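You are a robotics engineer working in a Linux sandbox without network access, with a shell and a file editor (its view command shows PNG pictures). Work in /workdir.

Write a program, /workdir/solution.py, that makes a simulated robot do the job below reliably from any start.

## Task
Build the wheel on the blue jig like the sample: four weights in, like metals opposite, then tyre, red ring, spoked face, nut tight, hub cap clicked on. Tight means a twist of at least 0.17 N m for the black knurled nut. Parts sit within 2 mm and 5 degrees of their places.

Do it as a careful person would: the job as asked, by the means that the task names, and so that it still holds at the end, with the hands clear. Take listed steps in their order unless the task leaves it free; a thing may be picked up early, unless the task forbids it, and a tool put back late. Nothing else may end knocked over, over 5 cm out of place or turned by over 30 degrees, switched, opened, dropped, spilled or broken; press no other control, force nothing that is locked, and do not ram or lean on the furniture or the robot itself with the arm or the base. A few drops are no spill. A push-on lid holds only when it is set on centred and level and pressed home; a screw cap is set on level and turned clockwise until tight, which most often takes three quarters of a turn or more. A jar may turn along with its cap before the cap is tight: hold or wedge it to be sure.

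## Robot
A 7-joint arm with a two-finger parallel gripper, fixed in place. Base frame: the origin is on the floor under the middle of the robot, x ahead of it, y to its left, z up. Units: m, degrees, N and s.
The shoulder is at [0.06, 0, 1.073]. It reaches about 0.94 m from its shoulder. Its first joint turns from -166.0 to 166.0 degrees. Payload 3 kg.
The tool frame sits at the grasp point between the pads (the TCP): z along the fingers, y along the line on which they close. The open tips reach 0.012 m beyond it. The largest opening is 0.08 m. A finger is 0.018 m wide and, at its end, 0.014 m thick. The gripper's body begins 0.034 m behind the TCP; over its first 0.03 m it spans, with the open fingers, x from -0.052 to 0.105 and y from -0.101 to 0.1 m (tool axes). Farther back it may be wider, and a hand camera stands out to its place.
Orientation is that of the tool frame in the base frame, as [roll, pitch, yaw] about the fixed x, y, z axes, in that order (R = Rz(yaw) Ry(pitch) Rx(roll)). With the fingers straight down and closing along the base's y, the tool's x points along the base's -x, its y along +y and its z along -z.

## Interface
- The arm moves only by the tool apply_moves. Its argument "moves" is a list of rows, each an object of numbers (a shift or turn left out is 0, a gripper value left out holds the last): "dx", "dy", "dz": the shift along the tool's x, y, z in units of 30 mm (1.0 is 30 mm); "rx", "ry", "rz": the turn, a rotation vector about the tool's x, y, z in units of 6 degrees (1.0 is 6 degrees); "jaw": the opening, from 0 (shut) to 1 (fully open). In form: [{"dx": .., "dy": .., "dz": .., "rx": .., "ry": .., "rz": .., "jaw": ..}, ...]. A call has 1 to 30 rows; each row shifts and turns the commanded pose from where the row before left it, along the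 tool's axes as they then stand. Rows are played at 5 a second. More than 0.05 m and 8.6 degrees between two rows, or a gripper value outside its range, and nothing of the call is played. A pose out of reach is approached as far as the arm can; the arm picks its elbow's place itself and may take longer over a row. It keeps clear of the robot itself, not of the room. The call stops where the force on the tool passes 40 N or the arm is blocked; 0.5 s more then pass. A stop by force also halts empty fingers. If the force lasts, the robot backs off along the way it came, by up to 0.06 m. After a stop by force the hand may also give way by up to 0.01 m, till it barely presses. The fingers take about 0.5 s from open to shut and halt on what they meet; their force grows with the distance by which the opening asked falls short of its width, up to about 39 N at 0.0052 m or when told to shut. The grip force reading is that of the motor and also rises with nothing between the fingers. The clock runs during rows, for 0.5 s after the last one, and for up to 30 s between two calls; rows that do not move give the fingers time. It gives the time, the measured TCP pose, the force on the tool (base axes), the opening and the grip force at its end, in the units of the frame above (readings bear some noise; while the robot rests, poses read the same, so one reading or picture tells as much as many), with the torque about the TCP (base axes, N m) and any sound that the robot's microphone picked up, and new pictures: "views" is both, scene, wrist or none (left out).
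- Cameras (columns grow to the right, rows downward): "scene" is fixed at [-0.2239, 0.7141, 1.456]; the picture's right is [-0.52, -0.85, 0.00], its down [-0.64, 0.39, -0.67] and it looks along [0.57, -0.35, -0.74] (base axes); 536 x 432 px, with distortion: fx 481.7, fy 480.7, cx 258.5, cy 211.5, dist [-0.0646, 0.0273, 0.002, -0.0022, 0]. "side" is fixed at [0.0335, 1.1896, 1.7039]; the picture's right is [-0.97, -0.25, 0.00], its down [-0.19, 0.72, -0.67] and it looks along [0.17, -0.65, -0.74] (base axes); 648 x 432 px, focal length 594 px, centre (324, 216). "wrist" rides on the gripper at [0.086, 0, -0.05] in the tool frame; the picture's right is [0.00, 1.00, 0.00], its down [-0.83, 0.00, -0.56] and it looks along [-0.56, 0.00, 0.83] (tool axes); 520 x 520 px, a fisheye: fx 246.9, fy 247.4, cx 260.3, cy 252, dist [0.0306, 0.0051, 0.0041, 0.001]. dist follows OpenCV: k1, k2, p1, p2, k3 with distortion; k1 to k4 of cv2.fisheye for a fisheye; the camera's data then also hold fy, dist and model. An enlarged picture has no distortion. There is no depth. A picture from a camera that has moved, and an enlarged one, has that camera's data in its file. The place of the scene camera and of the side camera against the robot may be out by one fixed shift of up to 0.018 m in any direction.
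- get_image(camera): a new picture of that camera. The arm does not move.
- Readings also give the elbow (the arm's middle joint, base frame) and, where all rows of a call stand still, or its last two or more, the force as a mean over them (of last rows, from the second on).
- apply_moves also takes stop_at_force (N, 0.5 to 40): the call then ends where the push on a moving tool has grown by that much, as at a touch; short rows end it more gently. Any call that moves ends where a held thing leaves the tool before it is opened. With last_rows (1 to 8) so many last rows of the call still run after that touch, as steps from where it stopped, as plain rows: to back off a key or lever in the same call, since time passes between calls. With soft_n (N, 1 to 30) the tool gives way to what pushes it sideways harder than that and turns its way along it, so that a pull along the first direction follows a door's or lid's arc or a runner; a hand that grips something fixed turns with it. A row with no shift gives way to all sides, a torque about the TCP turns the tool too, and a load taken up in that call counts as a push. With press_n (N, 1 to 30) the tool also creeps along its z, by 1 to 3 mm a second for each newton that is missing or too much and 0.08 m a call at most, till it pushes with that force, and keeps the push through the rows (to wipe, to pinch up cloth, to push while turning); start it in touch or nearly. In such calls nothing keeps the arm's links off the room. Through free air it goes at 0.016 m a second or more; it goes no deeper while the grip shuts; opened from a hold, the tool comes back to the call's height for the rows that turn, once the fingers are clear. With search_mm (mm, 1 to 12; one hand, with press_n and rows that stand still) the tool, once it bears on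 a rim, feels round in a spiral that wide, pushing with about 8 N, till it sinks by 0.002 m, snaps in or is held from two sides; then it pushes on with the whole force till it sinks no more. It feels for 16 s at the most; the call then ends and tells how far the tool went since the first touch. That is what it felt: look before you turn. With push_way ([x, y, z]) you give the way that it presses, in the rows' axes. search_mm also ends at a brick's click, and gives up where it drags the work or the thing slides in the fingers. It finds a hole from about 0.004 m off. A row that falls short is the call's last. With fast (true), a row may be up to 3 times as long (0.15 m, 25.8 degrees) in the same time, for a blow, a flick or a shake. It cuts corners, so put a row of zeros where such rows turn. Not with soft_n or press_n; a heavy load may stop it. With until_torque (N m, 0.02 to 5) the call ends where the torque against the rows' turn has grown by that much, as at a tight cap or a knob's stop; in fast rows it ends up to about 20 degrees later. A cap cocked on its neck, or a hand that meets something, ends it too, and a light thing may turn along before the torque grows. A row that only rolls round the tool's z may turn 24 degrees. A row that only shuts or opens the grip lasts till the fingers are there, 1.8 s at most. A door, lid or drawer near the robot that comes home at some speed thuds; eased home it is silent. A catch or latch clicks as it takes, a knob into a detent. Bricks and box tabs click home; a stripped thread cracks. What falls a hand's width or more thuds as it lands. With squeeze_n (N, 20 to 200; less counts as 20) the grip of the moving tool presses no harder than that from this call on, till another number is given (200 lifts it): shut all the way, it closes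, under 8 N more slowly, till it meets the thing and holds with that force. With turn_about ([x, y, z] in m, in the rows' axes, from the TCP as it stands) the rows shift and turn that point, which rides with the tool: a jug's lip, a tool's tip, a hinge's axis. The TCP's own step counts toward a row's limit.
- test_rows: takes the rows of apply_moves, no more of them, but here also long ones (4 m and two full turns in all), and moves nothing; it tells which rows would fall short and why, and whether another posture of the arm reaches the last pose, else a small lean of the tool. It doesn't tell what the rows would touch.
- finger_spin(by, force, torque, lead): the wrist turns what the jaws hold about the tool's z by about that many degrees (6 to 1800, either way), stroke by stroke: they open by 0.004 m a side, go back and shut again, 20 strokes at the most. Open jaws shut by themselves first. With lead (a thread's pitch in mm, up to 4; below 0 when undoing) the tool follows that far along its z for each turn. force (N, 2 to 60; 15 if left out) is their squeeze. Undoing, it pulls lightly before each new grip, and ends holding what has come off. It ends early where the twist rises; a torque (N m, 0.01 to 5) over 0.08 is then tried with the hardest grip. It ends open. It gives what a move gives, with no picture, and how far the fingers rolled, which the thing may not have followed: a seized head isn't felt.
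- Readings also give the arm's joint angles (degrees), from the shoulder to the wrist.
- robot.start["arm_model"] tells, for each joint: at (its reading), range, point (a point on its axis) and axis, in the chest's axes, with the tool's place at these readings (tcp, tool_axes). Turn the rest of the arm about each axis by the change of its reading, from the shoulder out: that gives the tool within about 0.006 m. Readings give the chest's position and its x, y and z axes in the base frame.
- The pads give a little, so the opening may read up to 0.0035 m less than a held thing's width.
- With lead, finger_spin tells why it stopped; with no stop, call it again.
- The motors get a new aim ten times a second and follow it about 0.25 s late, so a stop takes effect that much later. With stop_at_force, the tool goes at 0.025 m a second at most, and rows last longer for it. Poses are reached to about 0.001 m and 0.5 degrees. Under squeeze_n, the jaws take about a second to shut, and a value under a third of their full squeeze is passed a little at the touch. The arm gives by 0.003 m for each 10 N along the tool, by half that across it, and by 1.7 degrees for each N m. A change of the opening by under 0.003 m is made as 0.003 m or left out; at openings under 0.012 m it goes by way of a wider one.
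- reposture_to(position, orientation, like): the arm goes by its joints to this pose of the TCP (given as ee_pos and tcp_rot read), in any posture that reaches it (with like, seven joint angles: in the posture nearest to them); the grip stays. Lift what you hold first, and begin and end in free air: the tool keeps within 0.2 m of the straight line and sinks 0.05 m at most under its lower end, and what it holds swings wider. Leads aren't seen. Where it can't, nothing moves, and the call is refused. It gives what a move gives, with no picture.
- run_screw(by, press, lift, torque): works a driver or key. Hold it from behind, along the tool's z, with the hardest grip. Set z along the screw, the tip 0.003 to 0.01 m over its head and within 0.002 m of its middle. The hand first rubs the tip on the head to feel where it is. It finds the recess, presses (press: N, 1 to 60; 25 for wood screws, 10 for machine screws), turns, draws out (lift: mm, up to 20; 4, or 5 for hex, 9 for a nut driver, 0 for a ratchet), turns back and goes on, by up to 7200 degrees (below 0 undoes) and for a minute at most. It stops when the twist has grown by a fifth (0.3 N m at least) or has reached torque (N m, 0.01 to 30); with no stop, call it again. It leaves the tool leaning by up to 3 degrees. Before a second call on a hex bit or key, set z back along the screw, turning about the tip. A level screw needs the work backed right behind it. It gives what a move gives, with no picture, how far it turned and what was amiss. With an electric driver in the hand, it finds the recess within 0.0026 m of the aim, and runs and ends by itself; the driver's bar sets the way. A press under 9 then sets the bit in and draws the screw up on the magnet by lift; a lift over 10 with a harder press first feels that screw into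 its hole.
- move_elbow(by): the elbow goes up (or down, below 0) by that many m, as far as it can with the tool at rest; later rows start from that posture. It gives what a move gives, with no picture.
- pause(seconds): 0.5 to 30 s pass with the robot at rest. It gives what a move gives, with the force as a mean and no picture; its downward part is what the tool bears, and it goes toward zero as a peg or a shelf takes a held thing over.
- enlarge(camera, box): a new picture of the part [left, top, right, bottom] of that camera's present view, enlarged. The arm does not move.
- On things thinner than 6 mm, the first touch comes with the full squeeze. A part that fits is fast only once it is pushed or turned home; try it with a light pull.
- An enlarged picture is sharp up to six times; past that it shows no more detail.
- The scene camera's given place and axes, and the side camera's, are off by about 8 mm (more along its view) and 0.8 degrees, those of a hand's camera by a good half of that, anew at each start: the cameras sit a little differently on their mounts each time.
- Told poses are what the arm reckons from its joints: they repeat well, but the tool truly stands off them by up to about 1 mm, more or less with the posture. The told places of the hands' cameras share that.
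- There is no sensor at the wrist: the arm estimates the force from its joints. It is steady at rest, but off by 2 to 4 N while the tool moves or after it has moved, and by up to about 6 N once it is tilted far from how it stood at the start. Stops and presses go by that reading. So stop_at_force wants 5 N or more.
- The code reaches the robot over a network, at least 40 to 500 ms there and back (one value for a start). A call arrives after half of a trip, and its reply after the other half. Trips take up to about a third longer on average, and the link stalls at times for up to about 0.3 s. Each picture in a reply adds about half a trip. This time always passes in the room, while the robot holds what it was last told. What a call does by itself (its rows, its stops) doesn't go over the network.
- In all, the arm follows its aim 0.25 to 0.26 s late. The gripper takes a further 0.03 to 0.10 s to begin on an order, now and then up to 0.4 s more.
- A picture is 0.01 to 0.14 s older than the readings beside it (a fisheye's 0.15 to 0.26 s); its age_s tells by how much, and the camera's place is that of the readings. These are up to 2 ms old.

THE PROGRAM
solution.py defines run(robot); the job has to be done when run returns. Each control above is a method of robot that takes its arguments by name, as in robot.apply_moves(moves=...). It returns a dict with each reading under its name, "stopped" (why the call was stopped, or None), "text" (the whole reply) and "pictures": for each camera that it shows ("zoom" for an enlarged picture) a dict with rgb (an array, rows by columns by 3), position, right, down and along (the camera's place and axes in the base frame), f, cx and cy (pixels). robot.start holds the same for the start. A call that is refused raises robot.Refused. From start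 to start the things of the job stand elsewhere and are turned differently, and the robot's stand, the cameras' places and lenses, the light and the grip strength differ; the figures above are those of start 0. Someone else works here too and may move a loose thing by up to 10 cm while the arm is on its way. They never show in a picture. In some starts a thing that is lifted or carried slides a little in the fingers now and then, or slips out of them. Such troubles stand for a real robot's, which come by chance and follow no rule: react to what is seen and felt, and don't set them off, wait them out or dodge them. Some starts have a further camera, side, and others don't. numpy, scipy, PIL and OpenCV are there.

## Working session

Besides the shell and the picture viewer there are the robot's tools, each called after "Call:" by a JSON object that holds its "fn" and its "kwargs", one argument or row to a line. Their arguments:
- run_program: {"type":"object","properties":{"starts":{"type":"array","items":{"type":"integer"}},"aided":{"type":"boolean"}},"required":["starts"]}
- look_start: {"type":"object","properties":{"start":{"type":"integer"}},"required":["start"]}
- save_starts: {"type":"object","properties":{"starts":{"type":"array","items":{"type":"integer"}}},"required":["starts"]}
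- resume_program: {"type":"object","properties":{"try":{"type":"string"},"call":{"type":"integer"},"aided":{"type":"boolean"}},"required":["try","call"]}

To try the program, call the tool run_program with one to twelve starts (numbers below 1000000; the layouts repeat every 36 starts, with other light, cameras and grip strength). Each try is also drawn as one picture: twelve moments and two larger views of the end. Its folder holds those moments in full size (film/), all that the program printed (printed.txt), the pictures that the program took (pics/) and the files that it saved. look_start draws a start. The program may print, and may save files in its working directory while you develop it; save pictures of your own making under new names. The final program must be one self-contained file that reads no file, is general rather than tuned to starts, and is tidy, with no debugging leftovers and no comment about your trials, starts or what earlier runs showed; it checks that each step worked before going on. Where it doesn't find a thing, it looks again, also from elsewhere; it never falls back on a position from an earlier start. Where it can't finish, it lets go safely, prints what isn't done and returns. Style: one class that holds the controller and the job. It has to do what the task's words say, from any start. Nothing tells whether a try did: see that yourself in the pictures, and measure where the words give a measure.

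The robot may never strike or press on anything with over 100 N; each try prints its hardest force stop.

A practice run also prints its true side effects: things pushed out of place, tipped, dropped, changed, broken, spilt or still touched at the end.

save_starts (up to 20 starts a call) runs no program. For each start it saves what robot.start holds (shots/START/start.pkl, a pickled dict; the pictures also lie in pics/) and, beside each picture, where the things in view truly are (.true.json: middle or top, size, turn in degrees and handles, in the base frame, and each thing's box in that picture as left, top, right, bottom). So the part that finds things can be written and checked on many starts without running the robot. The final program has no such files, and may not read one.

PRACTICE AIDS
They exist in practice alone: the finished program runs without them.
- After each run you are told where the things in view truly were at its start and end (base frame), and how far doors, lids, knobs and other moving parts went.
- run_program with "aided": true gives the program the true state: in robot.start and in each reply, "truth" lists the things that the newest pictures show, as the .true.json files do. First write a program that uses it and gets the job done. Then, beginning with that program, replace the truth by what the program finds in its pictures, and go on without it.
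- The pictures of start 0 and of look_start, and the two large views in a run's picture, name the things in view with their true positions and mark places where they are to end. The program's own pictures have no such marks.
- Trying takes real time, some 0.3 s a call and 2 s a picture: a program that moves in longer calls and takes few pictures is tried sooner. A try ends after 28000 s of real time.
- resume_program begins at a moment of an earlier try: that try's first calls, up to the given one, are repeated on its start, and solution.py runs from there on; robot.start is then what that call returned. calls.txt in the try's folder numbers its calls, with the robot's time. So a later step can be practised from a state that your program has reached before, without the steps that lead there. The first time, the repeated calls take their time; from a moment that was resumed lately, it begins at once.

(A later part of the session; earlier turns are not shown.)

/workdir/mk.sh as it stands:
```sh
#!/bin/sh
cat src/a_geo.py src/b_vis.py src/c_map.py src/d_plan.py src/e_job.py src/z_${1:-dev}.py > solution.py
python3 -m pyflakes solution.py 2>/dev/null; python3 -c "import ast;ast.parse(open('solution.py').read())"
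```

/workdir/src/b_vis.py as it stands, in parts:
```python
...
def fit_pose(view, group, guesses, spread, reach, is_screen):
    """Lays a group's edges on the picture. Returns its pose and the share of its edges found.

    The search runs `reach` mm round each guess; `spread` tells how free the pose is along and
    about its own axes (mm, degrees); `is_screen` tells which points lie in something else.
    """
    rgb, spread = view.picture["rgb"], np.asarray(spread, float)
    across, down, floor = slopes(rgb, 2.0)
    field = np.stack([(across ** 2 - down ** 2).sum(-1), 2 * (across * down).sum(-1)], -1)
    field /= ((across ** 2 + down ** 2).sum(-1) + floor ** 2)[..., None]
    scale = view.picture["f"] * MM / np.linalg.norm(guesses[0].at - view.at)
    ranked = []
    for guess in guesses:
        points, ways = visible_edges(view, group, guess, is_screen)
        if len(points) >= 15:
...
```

```bash
cd /workdir && cat src/e_job.py src/z_dev.py src/z_run.py
```

```text
class WheelBuilder:
    """Drives the robot through the job. A step that goes wrong raises RuntimeError."""

    def __init__(self, robot):
        self.robot, self.reading = robot, robot.start
        self.lens = robot.start["pictures"]["wrist"]
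        self.camera_on_tool = compose(inverse(self.tool), Pose(*view_of(self.lens)[1:]))
        self.mount = np.zeros(6)
        self.wheel = self.bench = None
        self.stack = [(BARREL, HERE)]
        self.parts = [SimpleNamespace(key=key, kind=KINDS[key], pose=None, seen_at=None, done=False)
                      for key in ("tyre", "ring", "face", "nut", "cap", "brass", "brass", "steel", "steel")]
        self.bumps = []
        self.holding = self.grip = None

    # ------------------------------------------------------------ moving

    @property
    def tool(self):
        axes = Rotation.from_euler("xyz", self.reading["tcp_rot"], degrees=True).as_matrix()
        return Pose(np.array(self.reading["ee_pos"]), axes)

    def rows_through(self, poses, pace):
        rows, last = [], self.tool
        for pose in poses:
            shift, twist = pose.at - last.at, turn_between(last.axes, pose.axes)
            count = max(1, int(np.ceil(max(np.linalg.norm(shift) / 0.046, np.linalg.norm(twist) / 8.2) / pace)))
            for i in range(count):
                step = np.r_[shift @ last.axes @ turn(twist * i / count) / 0.03, twist / 6] / count
                rows.append(dict(zip(("dx", "dy", "dz", "rx", "ry", "rz"), step.tolist())))
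            last = pose
        return rows

    def play(self, poses, pace=1.0, rest=0, jaw=None, **options):
        """Moves the tool through some poses; tells whether the move ran to its end."""
        rows = self.rows_through(poses, pace) + [{} for _ in range(rest)]
        if jaw is not None:
            rows[0]["jaw"] = float(np.clip(jaw / 0.08, 0, 1))
        if pace > 1:
            options["fast"] = True
        for first in range(0, len(rows), 30):
            self.reading = self.robot.apply_moves(moves=rows[first:first + 30], **options)
            if self.holding and self.reading["grip_width"] < (self.holding.kind.width - 5) * MM:
                lost, self.holding = self.holding, None
                lost.seen_at = self.tool.at
                raise RuntimeError(f"the {lost.kind.name} slipped out of the fingers")
            if self.reading["stopped"]:
                return False
        return True

    def set_jaw(self, opening):
        self.play([], rest=1, jaw=opening)

    def rise(self, by):
        self.play([Pose(self.tool.at + by * UP, self.tool.axes)])

    def feel_to(self, goal, force=7.0, rest=0):
        """Moves slowly to a pose and stops at a touch; tells how far over it the tool ended."""
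        self.play([goal], rest=rest, stop_at_force=force)
        return self.tool.at[2] - goal.at[2]

    def posts(self, but=None):
        """All known things as upright cylinders: x, y, radius and top."""
        things = [(shape, compose(self.wheel, place)) for shape, place in self.stack] if self.wheel else []
        things += [(part.kind.shape, part.pose) for part in self.parts if part.pose and part is not but]
        posts = [post for thing in things for post in posts_of(*thing)]
        return np.array(posts + self.bumps + [(0, 0, 2, BENCH)])

    def lift_needed(self, tool):
        """How far the tool has to rise for the hand and its load to pass over everything near."""
        points = np.r_[finger_points(self.reading["grip_width"])[::3], BODY]
        if self.holding:
            shape, place = self.holding.kind.shape, inverse(self.grip)
            points = np.r_[points, place.at + shape.radius * heading(np.arange(0, 360, 20)) @ place.axes.T]
        points, posts = tool.at + points @ tool.axes.T, self.posts()
        near = np.linalg.norm(points[:, None, :2] - posts[:, :2], axis=-1) < posts[:, 2] + 25 * MM
        tops = (near * posts[:, 3]).max(1)
        if self.bench:
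            tops = np.maximum(tops, BENCH + map_values(self.bench, self.bench.skyline, points))
        return float((np.maximum(tops, BENCH + 20 * MM) - points[:, 2]).max() + 10 * MM)

    def route(self, goal, pace):
        """Poses along an arc round the robot, within reach and over all things, to above the goal."""
        ends = []
        for pose in (self.tool, goal):
            yaw, lean = yaw_and_lean(pose.axes)
            ends.append(np.array([bearing(pose.at), apart(pose.at, SHOULDER), pose.at[2], swing(pose.at, yaw), lean]))
        change = np.abs(ends[1] - ends[0])
        length = max(apart(self.tool.at, goal.at) / 0.04, (change[0] + np.hypot(*change[3:])) / 8)
        count = int(length / pace) + 1
        poses = [self.tool]
        for share in np.arange(1, count) / count:
            angle, radius, z, swung, lean = ends[0] + share * (ends[1] - ends[0])
            poses.append(within_reach(Pose(polar(angle, radius, max(z, 0.8)), hand_axes(angle + swung, lean))))
        poses.append(goal)
        floors = np.array([pose.at[2] + self.lift_needed(pose) for pose in poses])
        floors = np.max([floors, np.r_[floors[1:], 0], np.r_[0, floors[:-1]]], 0)
        return [Pose(np.r_[pose.at[:2], max(pose.at[2], floor)], pose.axes) for pose, floor in zip(poses, floors)]

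    def travel(self, goal, rest=2, **options):
        """Goes to a pose over the top of all things, and comes straight down on it."""
        pace = 1.0 if self.holding else 2.0
        poses = self.route(goal, pace)
        if poses[0].at[2] > self.tool.at[2] + 3 * MM:
            self.play(poses[:1])
        lower = poses[-1].at[2] > goal.at[2] + 3 * MM
        arrived = self.play(poses[1:], pace, **({} if lower else dict(options, rest=rest)))
        if arrived and lower:
            arrived = self.play([goal], rest=rest, **options)
        if not arrived or np.linalg.norm(self.tool.at - goal.at) > 10 * MM:
            raise RuntimeError("the arm didn't get where it was sent")

    # ------------------------------------------------------------ looking

    def zoom(self, place, radius):
        """An enlarged wrist picture of all within a radius of a place."""
        camera = nudged(compose(self.tool, self.camera_on_tool), self.mount)
        half = np.clip(self.lens["f"] * radius / np.linalg.norm(place - camera.at), 35, 150)
        centre = np.clip(project(View(self.lens, *camera), place), half, len(self.lens["rgb"]) - 1 - half)
        box = [int(v) for v in np.r_[centre - half, centre + half]]
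        return view_of(self.robot.enlarge(camera="wrist", box=box)["pictures"]["zoom"], self.mount)

    def screen(self, things=()):
        """A test for points that lie in the fingers or in some (shape, pose) things."""
        tool, opening = self.tool, self.reading["grip_width"]
        return lambda points: np.any([is_finger(tool, opening, points)]
                                     + [is_inside(*thing, points) for thing in things], 0)

    def hover_over(self, place, aside=0.04, away=0.1, swung=360, lean=None, **options):
        """Brings a place into the wrist camera's view, `away` beyond the fingers."""
        if lean is None:
            lean = np.clip(150 * (apart(place, SHOULDER) - 0.6), 0, 35)
        axes = hand_axes(bearing(place) + swung, lean)
        goal = within_reach(Pose(place - axes @ np.array([aside, 0, away]), axes))
        self.travel(within_reach(Pose(goal.at + max(self.lift_needed(goal), 0) * UP, axes)), **options)

    def sweep(self, bearings):
        """Wide wrist pictures of the bench from high up, along some bearings from the robot."""
        pictures, radii = [], [0.47, 0.63, 0.79]
        for angle in bearings:
            for radius in radii:
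                self.travel(Pose(polar(angle, radius, 0.99), hand_axes(angle, 15)), jaw=0.08, views="wrist")
                pictures.append(self.reading["pictures"]["wrist"])
            radii.reverse()
        return pictures

    def views(self, pictures):
        return [view_of(picture, self.mount) for picture in pictures]

    def find_wheel(self):
        """Finds the barrel on its jig and measures the camera's mount on it; returns the pictures taken."""
        place, clear = bluest_spot(self.views(self.robot.start["pictures"].values()))
        ahead = bearing(place if clear > 0.03 else self.tool.at)
        pictures = []
        for offsets in ((30, 15, 0, -15, -30), (-45, -60, -75), (45, 60, 75)):
            pictures += self.sweep([ahead + offset for offset in offsets if abs(ahead + offset) < 150])
            place, clear = bluest_spot(self.views(pictures))
            if clear > 0.3 and self.calibrate(np.r_[place[:2], FOOT]):
                return pictures
        raise RuntimeError("the barrel on the blue jig wasn't found")

    def calibrate(self, foot):
        self.wheel, spins, reach, sightings = upright(foot), range(0, 90, 10), 30, []
        for swung, lean, aside, away in ((360, 35, 0, 0.085), (360, 10, 0, 0.075), (270, 0, 0, 0.075),
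                                         (180, 0, 0, 0.075), (180, 0, -0.06, 0.16)):
            self.hover_over(foot + 34 * MM * UP, aside, away, swung, lean, rest=3)
            view = self.zoom(foot + 34 * MM * UP, 0.05)
            guesses = [upright(foot + z * MM * UP, spin) for spin in spins for z in (0, -6, 6)]
            pose, quality = fit_pose(view, self.stack, guesses, (20, 20, 10, 2, 2, 10), reach, self.screen())
            if quality > 0.5:
                sightings.append((view, pose))
                foot, spins, reach = np.r_[pose.at[:2], FOOT], [azimuth(pose.axes[:, 0])], 15
        if len(sightings) < 4:
            return False
        self.mount, wheel, _ = fit_mount(sightings)
        self.wheel = upright(wheel.at, (azimuth(wheel.axes[:, 0]) + 60) % 90 - 60)
        return True

    def sight(self, part, place, reach):
        """The pose of a loose part near a place on the bench, or None if it isn't there."""
        shape = part.kind.shape
        view = self.zoom(place + shape.height / 2 * UP, max(shape.radius, 13 * MM) + (reach + 6) * MM)
        pose, quality = fit_pose(view, [(shape, HERE)], [upright(place), upright(place + 4 * MM * UP)],
                                 (10, 10, 3, 1, 1, 0), reach, self.screen())
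        if shape is WEIGHT and quality < 0.65:
            guesses = [compose(upright(place, spin), LYING) for spin in range(0, 180, 10)]
            lying = fit_pose(view, [(shape, HERE)], guesses, (3, 10, 10, 8, 1, 0), reach, self.screen())
            pose, quality = max((pose, quality), lying, key=lambda fit: fit[1])
        if quality < 0.38 or (shape is WEIGHT and metal_of(view, pose) != part.key):
            return None
        return settled(view, shape, pose)

    def claim(self, part, spots):
        """Takes a close look at likely spots until the part is seen at one."""
        taken = [(middle(other), other.kind.shape.radius + 6 * MM) for other in self.parts if other.pose]
        taken.append((self.wheel.at, 0.03))
        free = [place for score, place in spots if score > 0.25 and all(apart(place, at) > r for at, r in taken)]
        for place in free[:3]:
            self.hover_over(place + part.kind.shape.height * UP)
            part.pose = self.sight(part, place, 14)
            if part.pose:
                part.seen_at = part.pose.at
                return

    def claim_all(self, pictures):
        """Looks for all missing parts in some wide pictures; tells whether none is missing now."""
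        missing = [part for part in self.parts if not (part.pose or part.done)]
        spots = candidates(self.views(pictures), {part.key for part in missing})
        for part in missing:
            self.claim(part, spots[part.key])
        return all(part.pose for part in missing)

    def search(self, near=None):
        """Looks for the missing parts: round a place first, then over more and more of the bench."""
        pictures = []
        if near is not None:
            for aside in (-6, 6):
                self.hover_over(polar(bearing(near) + aside, apart(near, SHOULDER), BENCH), 0.05, 0.17,
                                jaw=0.08, views="wrist")
                pictures.append(self.reading["pictures"]["wrist"])
            if self.claim_all(pictures):
                return
        for offsets in ((-22, -7, 8, 23, 38), (53, 68, -37, -52)):
            pictures += self.sweep([bearing(self.wheel.at) + offset for offset in offsets])
            if self.claim_all(pictures):
                return

    def survey(self):
        pictures = self.find_wheel()
        if not self.claim_all(pictures):
            self.search()
        known = [(middle(part), part.kind.shape.radius + 12 * MM) for part in self.parts if part.pose]
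        self.bench = bench_map(self.views(pictures), known + [(self.wheel.at, 0.06)])

    # ------------------------------------------------------------ planning

    def costs(self, tools, opening, posts):
        """How awkward each tool pose is: endless if out of reach or if the hand would touch something."""
        costs = np.full(len(tools), np.inf)
        fingers = finger_points(opening)
        for i, tool in enumerate(tools):
            if not can_reach(tool):
                continue
            points = tool.at + np.r_[fingers, BODY] @ tool.axes.T
            near = posts[:-1][apart(posts[:-1, :3], tool.at) < posts[:-1, 2] + 0.17]
            beside = np.linalg.norm(points[:, None, :2] - near[:, :2], axis=-1) - near[:, 2]
            gaps = np.maximum(beside, points[:, 2:] - near[:, 3]).min(1, initial=1.0)
            heights = points[:, 2] - BENCH
            gap = min(gaps[:len(fingers)].min(), gaps[len(fingers):].min() - 2 * MM, heights[len(fingers):].min())
            if gap < 0.3 * MM or heights.min() < 0.5 * MM:
                continue
            low = heights[:len(fingers)] < 16 * MM
            room = map_values(self.bench, self.bench.room, points[:len(fingers)][low]).min(initial=1.0)
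            sunk = map_values(self.bench, self.bench.heights, points) - heights
            costs[i] = (8 * ramp(gap, 6 * MM, 0) ** 2 + 8 * ramp(room, 16 * MM, 0) ** 2
                        + 12 * ramp(sunk[:len(fingers)].max(), -3 * MM, 3 * MM) + 2 * ramp(sunk.max(), 0, 20 * MM)
                        + 4 * ramp(spare_reach(tool), 15 * MM, 0) ** 2
                        + ((swing(tool.at, yaw_and_lean(tool.axes)[0]) - 300) / 250) ** 2)
        return costs

    def best_pose(self, poses, grip, opening, posts):
        """Of a part's possible poses, the one where a grip suits the arm best, and its cost."""
        costs = self.costs([compose(pose, grip) for pose in poses], opening, posts)
        return poses[costs.argmin()], costs.min()

    def plan(self, part, goals):
        """The best grip that takes a part from where it is to one of some goal poses, or None."""
        if tilt(part.pose) > 45:
            grips = grips_on_lying()
            starts = [compose(upright(middle(part) - 6 * MM * UP, azimuth(part.pose.axes[:, 2]) + end), LYING)
< truncated 37 characters >180)]
        else:
            grips, starts = grips_on(part.kind), all_round(part.pose.at)
        posts, best = self.posts(but=part), SimpleNamespace(cost=np.inf)
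        for grip, cost in sorted(grips, key=lambda entry: entry[1]):
            if cost < best.cost:
                start, taking = self.best_pose(starts, grip, (part.kind.width + 9) * MM, posts)
                if cost + taking < best.cost:
                    goal, leaving = self.best_pose(goals, grip, (part.kind.width + 3) * MM, posts)
                    if cost + taking + leaving < best.cost:
                        best = SimpleNamespace(cost=cost + taking + leaving, grip=grip, start=start, goal=goal)
        return best if best.cost < np.inf else None

    def free_spots(self, near):
        """A few roomy places on the bench, in easy reach and clear of the wheel."""
        grid = self.bench.grid[::4, ::4].reshape(-1, 3)
        posts = self.posts()[:-1]
        room = (np.linalg.norm(grid[:, None, :2] - posts[:, :2], axis=-1) - posts[:, 2]).min(1)
        room = np.minimum(room, map_values(self.bench, self.bench.elbow_room, grid))
        merit = (np.minimum(room, 0.09) - 0.1 * apart(grid, near) - 0.1 * apart(grid, self.wheel.at)
                 - (apart(grid, self.wheel.at) < 0.17) - (np.abs(apart(grid, SHOULDER) - 0.63) > 0.14))
        spots = []
        while len(spots) < 4:
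            spots.append(grid[merit.argmax()])
            merit[apart(grid, spots[-1]) < 0.06] -= 1
        return spots

    def on_wheel(self, part, height):
        """The place on the wheel for a part's underside, `height` mm over the barrel's foot."""
        return compose(self.wheel, upright(np.r_[part.seat.at[:2], height * MM])).at

    # ------------------------------------------------------------ handling

    def take(self, part, goals):
        """Picks a part up with a grip that suits one of some goals; tells whether there is such a grip."""
        opening = (part.kind.width + 9) * MM
        for _ in range(4):
            plan = self.plan(part, goals)
            if not plan:
                return False
            grasp = compose(plan.start, plan.grip)
            self.travel(Pose(grasp.at + 45 * MM * UP, grasp.axes), jaw=opening)
            before = part.pose
            part.pose = self.sight(part, resting_place(part.kind.shape, before), 8)
            if not part.pose:
                raise RuntimeError(f"the {part.kind.name} is no longer where it was")
            shift = resting_place(part.kind.shape, part.pose) - resting_place(part.kind.shape, before)
            if np.linalg.norm(shift) < 4 * MM and abs(part.pose.axes[:, 2] @ before.axes[:, 2]) > 0.995:
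                break
        grasp = Pose(grasp.at + shift, grasp.axes)
        self.play([Pose(grasp.at + 35 * MM * UP, grasp.axes)])
        if self.feel_to(grasp) > 2 * MM:
            tips = self.tool.at + finger_points(opening)[:40:3] @ self.tool.axes.T
            self.bumps += [(*tip[:2], 4 * MM, tips[:, 2].min()) for tip in tips]
            raise RuntimeError(f"the fingers met something beside the {part.kind.name}")
        self.set_jaw(0)
        start, part.pose = Pose(plan.start.at + shift, plan.start.axes), None
        if not -3.5 < self.reading["grip_width"] / MM - part.kind.width < 1.5:
            self.set_jaw(opening)
            raise RuntimeError(f"the fingers didn't close on the {part.kind.name}")
        self.holding, self.grip = part, compose(inverse(start), self.tool)
        self.grip.at[1] = plan.grip.at[1]
        return True

    def check_grip(self):
        """Measures how the held part really sits in the fingers; tells whether it was seen."""
        shape, pose = self.holding.kind.shape, compose(self.tool, inverse(self.grip))
        view = self.zoom(pose.at + pose.axes[:, 2] * shape.height / 2, max(shape.radius, 13 * MM) + 10 * MM)
        guesses = [nudged(pose, (0, 0, z, 0, tipped, 0)) for z in (0, -3) for tipped in (0, -6, 6, -12, 12)]
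        pose, quality = fit_pose(view, [(shape, HERE)], guesses, (3, 0.7, 2, 1.5, 5, 0), 7, self.screen())
        if quality > 0.35:
            self.grip = compose(inverse(pose), self.tool)
        return quality > 0.35

    def check_wheel(self):
        """Measures the wheel's place anew, since the barrel has some play on the jig."""
        view = self.zoom(self.wheel.at + 40 * MM * UP, 0.042)
        held = [(self.holding.kind.shape, compose(self.tool, inverse(self.grip)))] if self.holding else []
        guesses = [nudged(self.wheel, (0, 0, 0, 0, 0, spin)) for spin in (0, -5, 5)]
        pose, quality = fit_pose(view, self.stack, guesses, (1, 1, 0.4, 0.1, 0.1, 4), 3, self.screen(held))
        if quality > 0.4:
            self.wheel = upright(pose.at, azimuth(pose.axes[:, 0]))
        return view

    def let_go(self, by=4):
        self.holding = None
        self.set_jaw(self.reading["grip_width"] + by * MM)

    def put_down(self, goals):
        """Sets the held part on the bench in one of some poses."""
        part = self.holding
        for _ in range(2):
            goal, cost = self.best_pose(goals, self.grip, (part.kind.width + 6) * MM, self.posts())
            tool = compose(goal, self.grip)
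            self.travel(Pose(tool.at + 20 * MM * UP, tool.axes))
            self.check_grip()
        tool = compose(goal, self.grip)
        self.feel_to(Pose(tool.at - 1 * MM * UP, tool.axes), force=5)
        self.let_go(8)
        part.pose = goal if tilt(goal) > 45 else upright(goal.at)
        part.seen_at = goal.at
        self.rise(40 * MM)

    def bench_goals(self, near, posture=HERE):
        return [compose(pose, posture) for spot in self.free_spots(near) for pose in all_round(spot, 15)]

    def set_aside(self, part):
        """Moves a part to a roomy place, standing it up if it lies on its side."""
        postures = [HERE]
        if tilt(part.pose) > 45:
            postures = [nudged(HERE, (0, 0, 0.7, 0, tipped, 0)) for tipped in (-8, 8)], [LYING]
        for choice in postures if len(postures) > 1 else [postures]:
            goals = [goal for posture in choice for goal in self.bench_goals(part.pose.at, posture)]
            if self.take(part, goals):
                return self.put_down(goals)
        raise RuntimeError(f"the hand can't get at the {part.kind.name}")

    def fetch(self, part):
        """Picks a part up so that it can be put on the wheel, moving it elsewhere first if need be."""
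        if not part.pose:
            self.search(part.seen_at)
        if not part.pose:
            raise RuntimeError(f"the {part.kind.name} wasn't found")
        for _ in range(4):
            if tilt(part.pose) < 45 and self.take(part, all_round(self.on_wheel(part, part.kind.release), 3)):
                return
            self.set_aside(part)
        raise RuntimeError(f"no grip takes the {part.kind.name} to the wheel")

    def line_up(self, part):
        """Brings the held part just over its place; returns the tool's pose for letting it go."""
        kind = part.kind
        goals = all_round(self.on_wheel(part, kind.release), 3)
        goal, _ = self.best_pose(goals, self.grip, (kind.width + 3) * MM, self.posts())
        over = (max(kind.entry, 66 * (kind.shape is TYRE)) + 12 - kind.release) * MM * UP
        tool = compose(goal, self.grip)
        for _ in range(3):
            self.travel(Pose(tool.at + over, tool.axes))
            self.check_grip()
            self.check_wheel()
            before, tool = tool, compose(upright(self.on_wheel(part, kind.release), azimuth(goal.axes[:, 0])), self.grip)
            if np.linalg.norm(turn_between(before.axes, tool.axes)) < 3 and apart(before.at, tool.at) < 4 * MM:
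                break
        return tool

    def insert(self, part):
        """Lowers the held part into its place, feeling for the way in where it catches."""
        kind = part.kind
        for _ in range(3):
            tool = self.line_up(part)
            self.play([Pose(tool.at + (kind.entry + 7 - kind.release) * MM * UP, tool.axes)])
            self.feel_to(Pose(tool.at + (kind.entry + 2 - kind.release) * MM * UP, tool.axes))
            if self.feel_to(tool) < 1.2 * MM:
                return
            self.play([], rest=10, press_n=8, search_mm=3, push_way=(-UP @ self.tool.axes).tolist())
            if self.tool.at[2] - tool.at[2] < 1.5 * MM:
                return
        raise RuntimeError(f"the {kind.name} didn't go into its place")

    def press(self, height, opening, force):
        """Presses down on the wheel with both finger tips; returns how high over the foot they ended."""
        place, posts = self.wheel.at + (height + 4) * MM * UP, self.posts()
        grips = [Pose(-lowest_edge(lean), hand_axes(0, lean)) for lean in (0, 10, 17, 24, 30, 36)]
        choices = [(*self.best_pose(all_round(place), grip, opening * MM, posts), grip) for grip in grips]
        pose, _, grip = min(choices, key=lambda choice: choice[1] + (tilt(choice[2]) - 180) ** 2 / 150)
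        tool = compose(pose, grip)
        self.travel(Pose(tool.at + 22 * MM * UP, tool.axes), rest=0, jaw=opening * MM)
        over = self.feel_to(Pose(tool.at - (4 + 0.4 * force) * MM * UP, tool.axes), force)
        return height + over / MM - 0.4 * force

    def offset_of(self, part):
        """How far a part on the wheel is from its place: sideways and up in mm, and its tilt."""
        self.hover_over(self.wheel.at + 50 * MM * UP, 0.01, 0.09)
        view, seat = self.check_wheel(), compose(self.wheel, part.seat)
        guesses = [nudged(seat, (0, 0, z, 0, 0, 0)) for z in (0, 3, 6, 10)]
        under = [(shape, compose(self.wheel, place)) for shape, place in self.stack]
        pose, quality = fit_pose(view, [(part.kind.shape, HERE)], guesses, (3, 3, 3, 4, 4, 0), 4, self.screen(under))
        return apart(pose.at, seat.at) / MM, (pose.at - seat.at)[2] / MM, tilt(pose), quality

    def fit_part(self, part):
        self.fetch(part)
        self.insert(part)
        if part.key == "nut":
            self.screw_down(part)
        else:
            if part.key == "cap":
                self.feel_to(Pose(self.tool.at - 14 * MM * UP, self.tool.axes), 28)
            self.let_go()
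        self.rise(30 * MM)
        offset = self.offset_of(part)
        if part.key == "tyre" and offset[1] > 1:
            self.press(46, 62, 20)
            offset = self.offset_of(part)
        self.stack.append((part.kind.shape, part.seat))
        part.done = True

    def screw_down(self, part):
        raise NotImplementedError

    def build(self):
        self.survey()
        tyre, ring, face, nut, cap, *weights = self.parts
        for part in self.parts:
            part.seat = upright(part.kind.seat * MM * UP)
        for weight, angle in zip(weights, (0, 180, 90, 270)):
            weight.seat.at[:2] = POCKET_CIRCLE * MM * heading(angle)[:2]
        for part in weights + [tyre, ring, face]:
            for _ in range(4):
                try:
                    self.fit_part(part)
                    break
                except RuntimeError as trouble:
                    print(trouble)
                    if self.holding:
                        self.put_down(self.bench_goals(self.tool.at))
            else:
                return


import functools, pickle, traceback, time
np.set_printoptions(precision=1, suppress=True, linewidth=200)
LOG = open('log.txt', 'w'); FITS = []; CUR = []
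def log(*a):
    print(*a, file=LOG, flush=True)
_fit = fit_pose
def fit_pose(view, group, guesses, spread, reach, is_screen):
    pose, q = _fit(view, group, guesses, spread, reach, is_screen)
    b = CUR[0]; n = len(FITS); FITS.append(0)
    p, w = visible_edges(view, group, pose, is_screen)
    im = view.picture['rgb'][..., ::-1].copy()
    if len(p):
        px, nn = edge_pixels(view, pose, p, w); o, s = snap(slopes(view.picture['rgb'], 1.0), px, nn, 1.5)
        for u, oo, ss in zip(px, o, s):
            cv2.circle(im, tuple(np.int32(u * 16)), 16, (0, 255, 0) if ss > 0.4 and abs(oo) < 1.2 else (255, 0, 255), -1, cv2.LINE_AA, 4)
    cv2.imwrite(f'f{n:03d}.jpg', im, [cv2.IMWRITE_JPEG_QUALITY, 85])
    d = compose(inverse(guesses[0]), pose)
    log(f'      fit {n} q={q:.2f} n={len(p)} d', d.at / MM, turn_between(np.eye(3), d.axes))
    pic = dict(view.picture, rgb=cv2.imencode('.png', view.picture['rgb'])[1])
    pickle.dump(dict(pic=pic, cam=tuple(view[1:]), group=[(s.height, tuple(p)) for s, p in group], guesses=[tuple(g) for g in guesses], spread=spread, reach=reach,
                     tool=tuple(b.tool), opening=b.reading['grip_width'], pose=tuple(pose), q=q), open(f'f{n:03d}.pkl', 'wb'))
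    return pose, q
def brief(x):
    if isinstance(x, SimpleNamespace) and hasattr(x, 'key'): return x.key
    if isinstance(x, SimpleNamespace) and hasattr(x, 'grip'):
        t = compose(x.start, x.grip); g = compose(x.goal, x.grip)
        return f'cost {x.cost:.1f} lean {yaw_and_lean(t.axes)[1]:.0f} grip {x.grip.at / MM} swings {swing(t.at, yaw_and_lean(t.axes)[0]):.0f} {swing(g.at, yaw_and_lean(g.axes)[0]):.0f}'
    if isinstance(x, Pose): return str(x.at / MM)
    if isinstance(x, tuple): return ' '.join(brief(v) for v in x)
    if isinstance(x, (float, np.floating)): return f'{x:.4g}'
    if isinstance(x, (list, np.ndarray)): return ''
    return str(x)[:40]
def wrap(name, pre):
    f = getattr(WheelBuilder, name)
    @functools.wraps(f)
    def g(self, *a, **k):
        if pre: log(f"{self.reading['clock']:.0f}s c{self.robot.n} > {name}", brief(a))
        r = f(self, *a, **k)
        if not pre or r is not None: log(f'   {name}', '' if pre else brief(a), '->', brief(r))
        return r
    setattr(WheelBuilder, name, g)
for n in 'fit_part take set_aside put_down insert screw_down search press let_go'.split():
    if hasattr(WheelBuilder, n): wrap(n, True)
for n in 'plan sight offset_of feel_to'.split(): wrap(n, False)
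class Spy:
    def __init__(s, r): s.r = r; s.n = 0; s.start = r.start; s.Refused = r.Refused
    def __getattr__(s, name):
        def call(**k):
            s.n += 1; r = getattr(s.r, name)(**k)
            if name != 'enlarge':
                heard = [l for l in r['text'].split('\n') if l.startswith(('heard', 'search', 'felt'))]
                opts = {a: b for a, b in k.items() if a in ('stop_at_force', 'press_n', 'until_torque')}
                if r['stopped'] or heard or opts or VERBOSE:
                    log(f"      c{s.n} {opts} at", np.array(r['ee_pos']) / MM, 'F', r['ft_force'], 'T', r['torque'], 'w', r['grip_width'], (r['stopped'] or '')[:110], heard or '', r['joint angles'] if VERBOSE or not opts else '')
            return r
        return call
VERBOSE = False
def run(robot):
    b = WheelBuilder(Spy(robot)); CUR.append(b)
    try: b.build()
    except Exception: traceback.print_exc(file=LOG); print(traceback.format_exc()[-400:])
    log('mount', b.mount, 'wheel', b.wheel and b.wheel.at / MM, 'cpu', time.process_time()); LOG.flush()


def run(robot):
    WheelBuilder(robot).build()
```

```bash
cd /workdir && sed -i 's/rgb, spread = view.picture\["rgb"\], np.asarray(spread, float)/rgb, spread = view.picture["rgb"], np.maximum(spread, 1e-3)/' src/b_vis.py && sh mk.sh && grep -n "1e-3" solution.py && ls runs | tail -5
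```

```text
294:    rgb, spread = view.picture["rgb"], np.maximum(spread, 1e-3)
009_start8
010_start6
011_start27
012_start4
012_start8
```

Call:
{"fn": "run_program", "kwargs": {
  "starts": [4,8]
}}

```text
start 4: the program ran to its end; ended at 232 s after 168 calls; force stops 0; side effects: none; picture: runs/013_start4/film.png
truly, at the start (base frame, m): brass wheel weight middle [0.075, 0.557, 0.763], turned 88.0 degrees; brass wheel weight middle [0.074, 0.677, 0.763], turned 148.0 degrees; steel wheel weight middle [0.09, 0.636, 0.763], turned -91.0 degrees; steel wheel weight middle [0.162, 0.665, 0.763], turned -160.0 degrees; knobbly crawler tyre middle [0.282, 0.552, 0.768], turned -35.0 degrees; red bead ring middle [0.111, 0.495, 0.754], turned -74.0 degrees; spoked wheel face middle [0.163, 0.608, 0.754], turned 0.0 degrees; black knurled nut middle [0.392, 0.463, 0.757], turned -76.0 degrees; yellow hub cap middle [0.393, 0.724, 0.755], turned -176.0 degrees; fresh cell middle [0.041, 0.75, 0.759], turned 0.0 degrees; fresh cell middle [0.06, 0.75, 0.759], turned 0.0 degrees; fresh cell middle [0.079, 0.75, 0.759], turned 0.0 degrees; cell tray middle [0.07, 0.75, 0.759], turned 0.0 degrees; fresh cell middle [0.098, 0.75, 0.759], turned 0.0 degrees
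truly, at the end (base frame, m): brass wheel weight middle [0.411, 0.62, 0.794], turned -119.0 degrees; brass wheel weight middle [0.379, 0.62, 0.794], turned 106.0 degrees; steel wheel weight middle [0.395, 0.604, 0.794], turned 159.0 degrees; steel wheel weight middle [0.395, 0.636, 0.794], turned 82.0 degrees; knobbly crawler tyre middle [0.395, 0.62, 0.794], turned -43.0 degrees; red bead ring middle [0.395, 0.62, 0.812], turned -95.0 degrees; spoked wheel face middle [0.395, 0.62, 0.816], turned -15.0 degrees; black knurled nut middle [0.392, 0.463, 0.757], turned -76.0 degrees; yellow hub cap middle [0.393, 0.724, 0.755], turned -176.0 degrees; grey rim barrel middle [0.395, 0.62, 0.799], turned 1.0 degrees; wooden weight block middle [0.257, 0.658, 0.756], turned 0.0 degrees; sample sign middle [0.56, 0.575, 0.763], turned 0.0 degrees; finished sample wheel middle [0.56, 0.67, 0.788], turned 0.0 degrees; steel parts dish middle [0.28, 0.785, 0.771], turned 0.0 degrees; parts scale tare button middle [0.555, 0.784, 0.769], slid to -0.0 (shut 0.0, open 0.002); parts scale middle [0.5, 0.87, 0.759], turned 0.0 degrees
truly, parts that move: brake knob turns from -120 (shut) to 120 (open) degrees: -0 at the start, -0 to -0 on the way, -0 at the end; top amber parts case right latch turns from 0 (shut) to 90 (open) degrees: -0 at the start, -0 to -0 on the way, -0 at the end; middle amber parts case right latch turns from 0 (shut) to 90 (open) degrees: -0 at the start, -0 to -0 on the way, -0 at the end; parts scale tare button slides from 0 (shut) to 2 (open) mm: -0 at the start, -0 to -0 on the way, -0 at the end; card flap turns from -15 (shut) to 120 (open) degrees: -0 at the start, -0 to -0 on the way, -0 at the end; steering wheel turns from 0 (shut) to 35 (open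) degrees: -0 at the start, -0 to -0 on the way, -0 at the end

start 8: the program ran to its end; ended at 260 s after 176 calls; force stops 0; side effects: none; picture: runs/013_start8/film.png
truly, at the start (base frame, m): brass wheel weight middle [0.21, 0.672, 0.763], turned -139.0 degrees; brass wheel weight middle [0.134, 0.513, 0.763], turned -141.0 degrees; steel wheel weight middle [0.187, 0.64, 0.763], turned 153.0 degrees; steel wheel weight middle [0.308, 0.708, 0.767], turned 0.0 degrees; knobbly crawler tyre middle [0.236, 0.543, 0.768], turned 10.0 degrees; red bead ring middle [0.064, 0.587, 0.754], turned -149.0 degrees; spoked wheel face middle [0.135, 0.705, 0.754], turned -25.0 degrees; black knurled nut middle [0.416, 0.745, 0.757], turned 15.0 degrees; yellow hub cap middle [0.427, 0.559, 0.755], turned -132.0 degrees
truly, at the end (base frame, m): brass wheel weight middle [0.411, 0.67, 0.794], turned -157.0 degrees; brass wheel weight middle [0.379, 0.67, 0.794], turned -166.0 degrees; steel wheel weight middle [0.395, 0.655, 0.794], turned 45.0 degrees; steel wheel weight middle [0.395, 0.686, 0.794], turned -45.0 degrees; knobbly crawler tyre middle [0.395, 0.67, 0.794], turned -2.0 degrees; red bead ring middle [0.395, 0.67, 0.812], turned -175.0 degrees; spoked wheel face middle [0.395, 0.67, 0.816], turned -99.0 degrees; black knurled nut middle [0.416, 0.745, 0.757], turned 15.0 degrees; yellow hub cap middle [0.427, 0.559, 0.755], turned -132.0 degrees; grey rim barrel middle [0.395, 0.67, 0.799], turned 0.0 degrees; wooden weight block middle [0.257, 0.708, 0.756], turned 0.0 degrees; sample sign middle [0.56, 0.625, 0.763], turned 0.0 degrees; finished sample wheel middle [0.56, 0.72, 0.788], turned 0.0 degrees; steel parts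 dish middle [0.28, 0.835, 0.771], turned 0.0 degrees; parts scale tare button middle [0.555, 0.834, 0.769], slid to -0.0 (shut 0.0, open 0.002); parts scale middle [0.5, 0.92, 0.759], turned 0.0 degrees
truly, parts that move: brake knob turns from -120 (shut) to 120 (open) degrees: -0 at the start, -0 to -0 on the way, -0 at the end; parts scale tare button slides from 0 (shut) to 2 (open) mm: -0 at the start, -0 to -0 on the way, -0 at the end
the spoked face is no longer where it was
```

View /workdir/runs/013_start8/film.png

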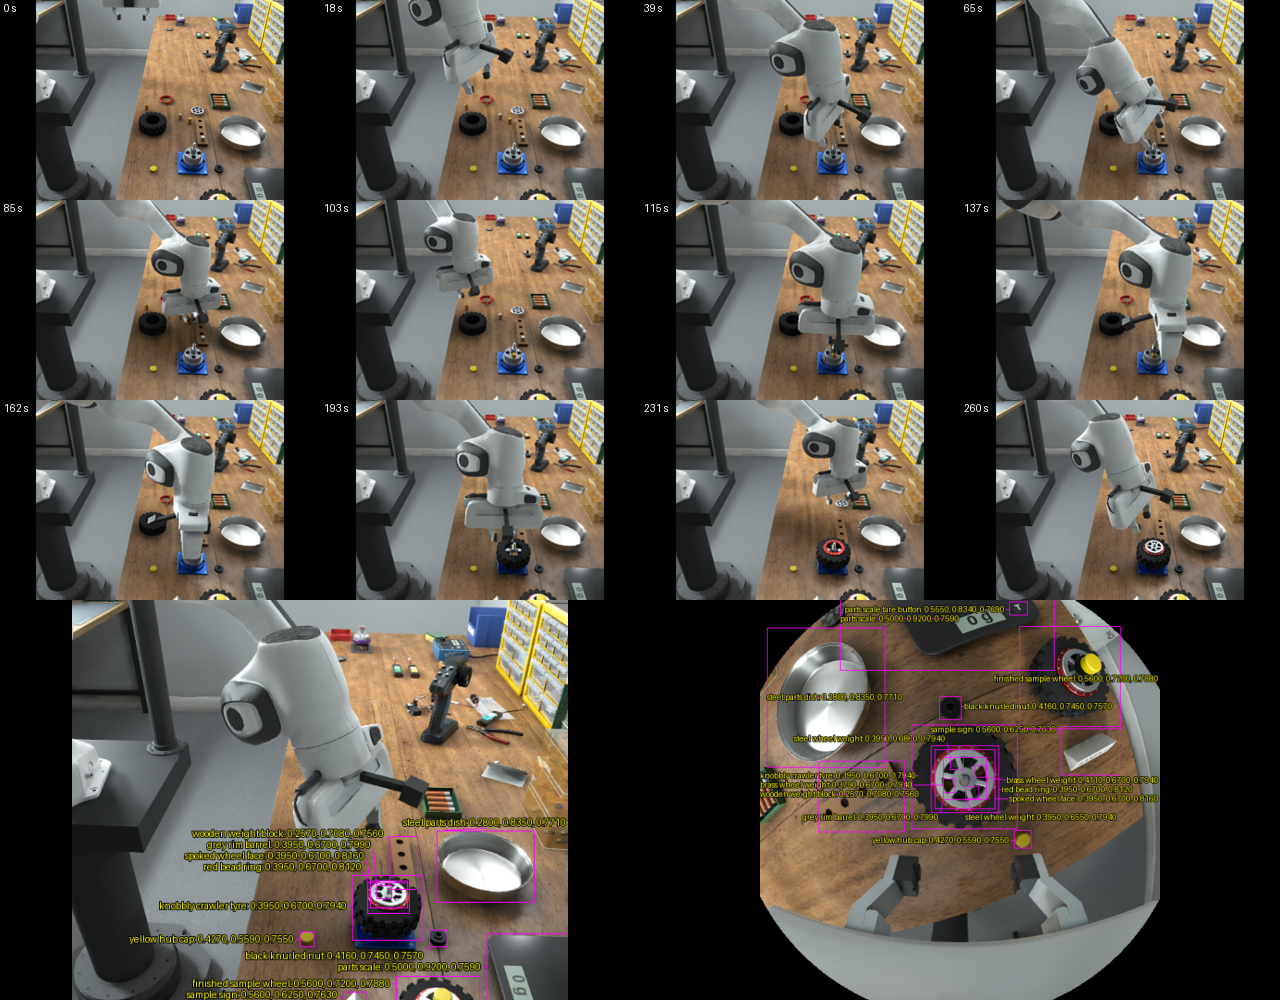

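```bash
cd /workdir && cut -c1-200 runs/013_start8/log.txt
```

```text
      fit 0 q=0.78 n=687 d [ 9.1 11.1 -1.6] [-0.2 -0.1  0.4]
      fit 1 q=0.78 n=735 d [ 0.  -0.4 -0.1] [-0.1  0.   0. ]
      fit 2 q=0.79 n=743 d [-5.8  2.7  0. ] [ 0.1  0.  -0. ]
      fit 3 q=0.74 n=742 d [2.4 5.5 0.1] [ 0.  -0.2  0. ]
      fit 4 q=0.72 n=758 d [-0.   0.1  0.1] [ 0.  -0.2 -0. ]
      fit 5 q=0.71 n=239 d [1.6 0.1 0.7] [-0.2  0.  -0. ]
   sight tyre  14 -> [236.5 544.1 750. ]
      fit 6 q=0.73 n=460 d [ 0.6 -0.2  0.2] [-0.1  0.1 -0. ]
   sight ring  14 -> [ 64.2 587.8 750. ]
      fit 7 q=0.69 n=531 d [ 0.4 -0.4 -0.1] [ 0.  -0.1  0. ]
   sight face  14 -> [135.3 706.3 750. ]
      fit 8 q=0.48 n=283 d [-0.1 -1.1  0.7] [ 0.5 -0.2  0. ]
   sight nut  14 -> [416.1 745.8 750. ]
      fit 9 q=0.88 n=143 d [-0.2  0.2 -0.6] [-0.2  0.1  0. ]
   sight cap  14 -> [427.2 559.5 750. ]
      fit 10 q=0.85 n=151 d [ 1.5 -1.4 -0.3] [-0.2 -0.  -0. ]
   sight brass  14 -> [210.2 672.9 750. ]
      fit 11 q=0.83 n=155 d [ 0.7 -0.9 -0.2] [-0.1 -0.  -0. ]
   sight brass  14 -> [134.3 513.4 750. ]
      fit 12 q=0.94 n=150 d [ 1.1 -0.5  4.2] [-0.  -0.1 -0. ]
   sight steel  14 -> [308.5 708.7 754.2]
      fit 13 q=0.70 n=154 d [ 0.8  0.2 -0.2] [ 0.   0.1 -0. ]
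   sight steel  14 -> [186.9 640.7 750. ]
76s c43 > fit_part brass
76s c43 > take brass 
   plan brass  -> cost 2.0 lean 0 grip [ 0.  0. 28.] swings 301 298
      fit 14 q=0.86 n=157 d [-0.3  0.5 -0.3] [-0.  -0.1  0. ]
   sight brass  8 -> [210.1 673.4 750. ]
      c47 {'stop_at_force': 7.0} at [210.4 673.6 778.2] F [0.3, 0.8, 0.9] T [-0.14, -0.02, 0.0] w 0.0207   
   feel_to [210.1 673.4 778. ] -> 0.0002
   take  -> True
85s c48 > insert brass
      fit 15 q=0.67 n=127 d [ 0.1  0.8 -0.1] [-0.1 -0.1 -0. ]
      fit 16 q=0.79 n=506 d [ 0.   0.2 -0.1] [-0.  0.  0.]
      c55 {'stop_at_force': 7.0} at [411.5 670.3 825.3] F [0.5, 1.2, 0.3] T [-0.13, -0.15, 0.04] w 0.0108   
   feel_to [411.6 670.2 825.2] -> 0.0001002
      c56 {'stop_at_force': 7.0} at [412.  670.1 810.3] F [-0.3, 0.5, -0.4] T [-0.04, -0.17, 0.02] w 0.0108   
   feel_to [411.6 670.2 810.2] -> 0.0001002
94s c56 > let_go 
      fit 17 q=0.80 n=689 d [-0.1 -0.2  0.2] [-0.  0. -0.]
      fit 18 q=0.56 n=131 d [-0.2  0.6 11.8] [-3.3 -1.7  0. ]
   offset_of brass -> 0.6593 11.79 3.736 0.5562
100s c61 > fit_part brass
100s c61 > take brass 
   plan brass  -> cost 2.0 lean 0 grip [ 0.  0. 28.] swings 302 295
      fit 19 q=0.83 n=156 d [-0.   0.2 -0.3] [-0. -0.  0.]
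   sight brass  8 -> [134.5 513.6 750. ]
      c65 {'stop_at_force': 7.0} at [134.9 514.4 778. ] F [-0.1, -1.1, -0.6] T [0.16, -0.14, 0.04] w 0.0209   
   feel_to [134.5 513.6 778. ] -> 0
   take  -> True
108s c66 > insert brass
      fit 20 q=0.49 n=124 d [-0.   1.3 -0.2] [ 0.7 -0.1  0. ]
      fit 21 q=0.76 n=779 d [ 0.1  0.2 -0.1] [-0.   0.   0.1]
      c73 {'stop_at_force': 7.0} at [379.8 670.8 824.8] F [0.3, 0.9, -1.2] T [-0.23, -0.07, -0.02] w 0.0108   
   feel_to [380.1 670.  825. ] -> -0.000236
      c74 {'stop_at_force': 7.0} at [380.4 669.7 810.1] F [0.0, 0.2, 0.5] T [0.04, -0.04, 0.09] w 0.0108   
   feel_to [380.1 670.  810. ] -> 6.402e-05
118s c74 > let_go 
      fit 22 q=0.74 n=780 d [ 0.1 -0.7  0.1] [-0.   0.   0.5]
      fit 23 q=0.84 n=110 d [ 1.  -0.   0.7] [-0.2 -2.4 -0. ]
   offset_of brass -> 0.9656 0.7278 2.391 0.8423
124s c79 > fit_part steel
124s c79 > take steel 
   plan steel  -> cost 2.6 lean 0 grip [-2.5  0.  28. ] swings 247 206
      fit 24 q=0.67 n=156 d [-0.  -0.1 -0.4] [ 0.  0. -0.]
   sight steel  8 -> [308.4 708.6 753.8]
      c83 {'stop_at_force': 7.0} at [306.4 710.8 781.9] F [0.0, 0.4, -0.1] T [-0.07, -0.13, 0.16] w 0.0209   
   feel_to [306.6 710.3 781.8] -> 8.412e-05
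   take  -> True
132s c84 > insert steel
      fit 25 q=0.61 n=122 d [-0.8  0.1 -0.4] [-0.3 -0.  -0. ]
      fit 26 q=0.72 n=847 d [-0.3  0.3 -0.2] [-0. -0.  0.]
      c91 {'stop_at_force': 7.0} at [394.8 688.6 825.3] F [1.0, 1.1, -0.7] T [-0.05, -0.03, 0.03] w 0.0108   
   feel_to [394.8 688.5 825.3] -> -2.749e-05
      c92 {'stop_at_force': 7.0} at [394.8 688.3 810.2] F [-0.2, 1.1, -0.8] T [-0.12, -0.09, 0.04] w 0.0108   
   feel_to [394.8 688.5 810.3] -> -0.0001275
142s c92 > let_go 
      fit 27 q=0.73 n=862 d [ 0.1 -0.1  0.1] [-0.  0. -0.]
      fit 28 q=0.81 n=107 d [-0.2 -0.1 -0.3] [0.5 0.6 0. ]
   offset_of steel -> 0.1916 -0.2936 0.7531 0.8095
148s c97 > fit_part steel
148s c97 > take steel 
   plan steel  -> cost 2.5 lean 0 grip [ 2.5  0.  28. ] swings 299 207
      fit 29 q=0.79 n=157 d [ 0.3  0.2 -0.1] [-0.2 -0.   0. ]
   sight steel  8 -> [187.3 641.  750. ]
      c101 {'stop_at_force': 7.0} at [189.3 642.6 778.2] F [0.3, 0.1, -0.1] T [-0.03, 0.02, 0.12] w 0.0209   
   feel_to [189.7 641.8 778. ] -> 0.0002
   take  -> True
156s c102 > insert steel
      fit 30 q=0.67 n=128 d [-1.4  0.4 -0.1] [-0.2 -0.1  0. ]
      fit 31 q=0.72 n=504 d [ 0.1  0.2 -0.2] [ 0. -0. -0.]
      c109 {'stop_at_force': 7.0} at [395.7 650.4 824.9] F [-0.5, 0.8, 0.7] T [-0.18, -0.12, 0.11] w 0.0108   
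   feel_to [395.2 650.6 825.1] -> -0.0002301
      c110 {'stop_at_force': 7.0} at [395.1 651.  810. ] F [-1.6, 1.1, -1.2] T [-0.11, -0.17, 0.17] w 0.0108   
   feel_to [395.2 650.6 810.1] -> -0.0001301
167s c110 > let_go 
      fit 32 q=0.69 n=950 d [-0.2  0.1  0.1] [-0.   0.  -0.6]
      fit 33 q=0.72 n=107 d [-0.6  0.  -0.6] [-0.4  0.7 -0. ]
   offset_of steel -> 0.5778 -0.5802 0.8125 0.7205
174s c115 > fit_part tyre
174s c115 > take tyre 
   plan tyre  -> cost 6.7 lean 10 grip [  0.  -35.   38.4] swings 302 301
      fit 34 q=0.64 n=198 d [ 0.2 -0.   0.3] [-0.   0.2  0. ]
   sight tyre  8 -> [236.4 544.1 750. ]
      c119 {'stop_at_force': 7.0} at [244.  509.6 788.2] F [-0.6, 0.4, 0.5] T [-0.06, -0.07, 0.02] w 0.0339   
   feel_to [243.7 509.9 788.4] -> -0.0001805
   take  -> True
182s c120 > insert tyre
      fit 35 q=0.67 n=167 d [1.9 1.2 0.6] [ 0.1  0.7 -0. ]
      fit 36 q=0.23 n=202 d [-0.3  0.1  0. ] [ 0.  -0.   0.1]
      c126 {'stop_at_force': 7.0} at [395.1 634.1 832.9] F [-0.3, 2.3, -0.1] T [-0.25, -0.01, -0.1] w 0.0242   
   feel_to [395.1 634.5 834.6] -> -0.001715
      c127 {'stop_at_force': 7.0} at [395.4 634.5 823.8] F [-0.9, -0.1, -2.1] T [-0.02, -0.14, -0.03] w 0.0242   
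   feel_to [395.1 634.5 823.6] -> 0.0001855
190s c127 > let_go 
      fit 37 q=0.62 n=1031 d [0.  0.4 0. ] [-0.   0.   0.1]
      fit 38 q=0.69 n=184 d [ 0.2 -0.2  1.1] [ 0.2  0.3 -0. ]
   offset_of tyre -> 0.2486 1.088 0.3282 0.6928
195s c131 > press 46 62 20
      c134 {'stop_at_force': 20} at [395.1 671.2 824.5] F [-1.9, -6.4, 14.3] T [-0.14, 0.14, 0.01] w 0.0627   
   feel_to [395.4 671.1 815.8] 20 -> 0.008664
   press  -> 46.66
      fit 39 q=0.62 n=1026 d [ 0.1 -0.1  0.1] [-0.   0.  -0.1]
      fit 40 q=0.68 n=197 d [ 0.3 -0.   1.2] [0.4 0.1 0. ]
   offset_of tyre -> 0.2922 1.237 0.3984 0.6848
204s c137 > fit_part ring
204s c137 > take ring 
   plan ring  -> cost 7.7 lean 0 grip [ 0.   0.  14.5] swings 300 300
      fit 41 q=0.81 n=445 d [-0.2  0.2 -0. ] [-0.1 -0.1  0. ]
   sight ring  8 -> [ 64. 588. 750.]
      c141 {'stop_at_force': 7.0} at [ 64.  588.  764.5] F [-0.9, 1.0, -0.6] T [-0.16, -0.13, 0.16] w 0.0673   
   feel_to [ 64.  588.  764.5] -> 0
   take  -> True
213s c142 > insert ring
      fit 42 q=0.76 n=401 d [-0.5  0.4  0.1] [-0.  0. -0.]
      fit 43 q=0.56 n=494 d [-0.3 -0.   0. ] [-0.  -0.   0.3]
      c149 {'stop_at_force': 7.0} at [395.6 670.6 827.5] F [-1.3, 1.1, -0.5] T [-0.11, -0.15, 0.09] w 0.0568   
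   feel_to [395.5 670.5 828.4] -> -0.000883
      c150 {'stop_at_force': 7.0} at [394.9 671.2 825.5] F [0.8, 2.7, 0.4] T [-0.12, 0.07, 0.14] w 0.0568   
   feel_to [395.5 670.5 824.4] -> 0.001117
223s c150 > let_go 
      fit 44 q=0.45 n=1120 d [ 0.1 -0.  -0.1] [-0.   0.  -0.2]
      fit 45 q=0.71 n=442 d [-0.3  0.2  0.2] [ 1.4  1.  -0. ]
   offset_of ring -> 0.296 0.1993 1.789 0.7106
227s c154 > fit_part face
227s c154 > take face 
   plan face  -> cost 5.6 lean 0 grip [ 0.  0. 15.] swings 300 300
      fit 46 q=0.06 n=527 d [-3.3  0.2 -1. ] [ 0.1  0.  -0. ]
   sight face  8 -> None
231s c156 > fit_part face
231s c156 > search 
      fit 47 q=0.68 n=529 d [0.7 0.3 0. ] [-0.  0.  0.]
   sight face  14 -> [ 87.4 727.4 750. ]
237s c160 > take face 
   plan face  -> cost 5.6 lean 0 grip [ 0.  0. 15.] swings 350 300
      fit 48 q=0.73 n=527 d [0.  0.2 0.1] [-0.   0.1  0. ]
   sight face  8 -> [ 87.4 727.5 750. ]
      c164 {'stop_at_force': 7.0} at [ 87.2 726.8 764.2] F [0.5, 1.7, -0.7] T [-0.26, 0.02, -0.02] w 0.0587   
   feel_to [ 87.4 727.5 765. ] -> -0.0008
   take  -> True
245s c165 > insert face
      fit 49 q=0.72 n=449 d [-0.8  0.9 -0.3] [-0.1  0.  -0. ]
      fit 50 q=0.62 n=750 d [-0.2  0.1 -0. ] [ 0.  -0.  -0.5]
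      c171 {'stop_at_force': 7.0} at [394.3 669.9 848.9] F [-0.9, 1.6, 0.0] T [-0.2, -0.14, 0.08] w 0.0486   
   feel_to [395.2 670.1 848.1] -> 0.000788
      c172 {'stop_at_force': 7.0} at [395.4 670.6 828.5] F [-0.7, 1.0, 0.9] T [-0.14, -0.19, 0.01] w 0.0486   
   feel_to [395.2 670.1 828.6] -> -0.000112
255s c172 > let_go 
      fit 51 q=0.27 n=1216 d [ 0.6 -0.   0.1] [-0.  -0.   4.5]
      fit 52 q=0.72 n=514 d [ 0.9  0.2 -0.1] [0.1 0.1 0. ]
   offset_of face -> 0.9515 -0.133 0.1649 0.7245
mount [-2.8 -2.2 -1.4  0.1 -0.2  0.4] wheel [395.1 671.  765.8] cpu 22.813226731
```

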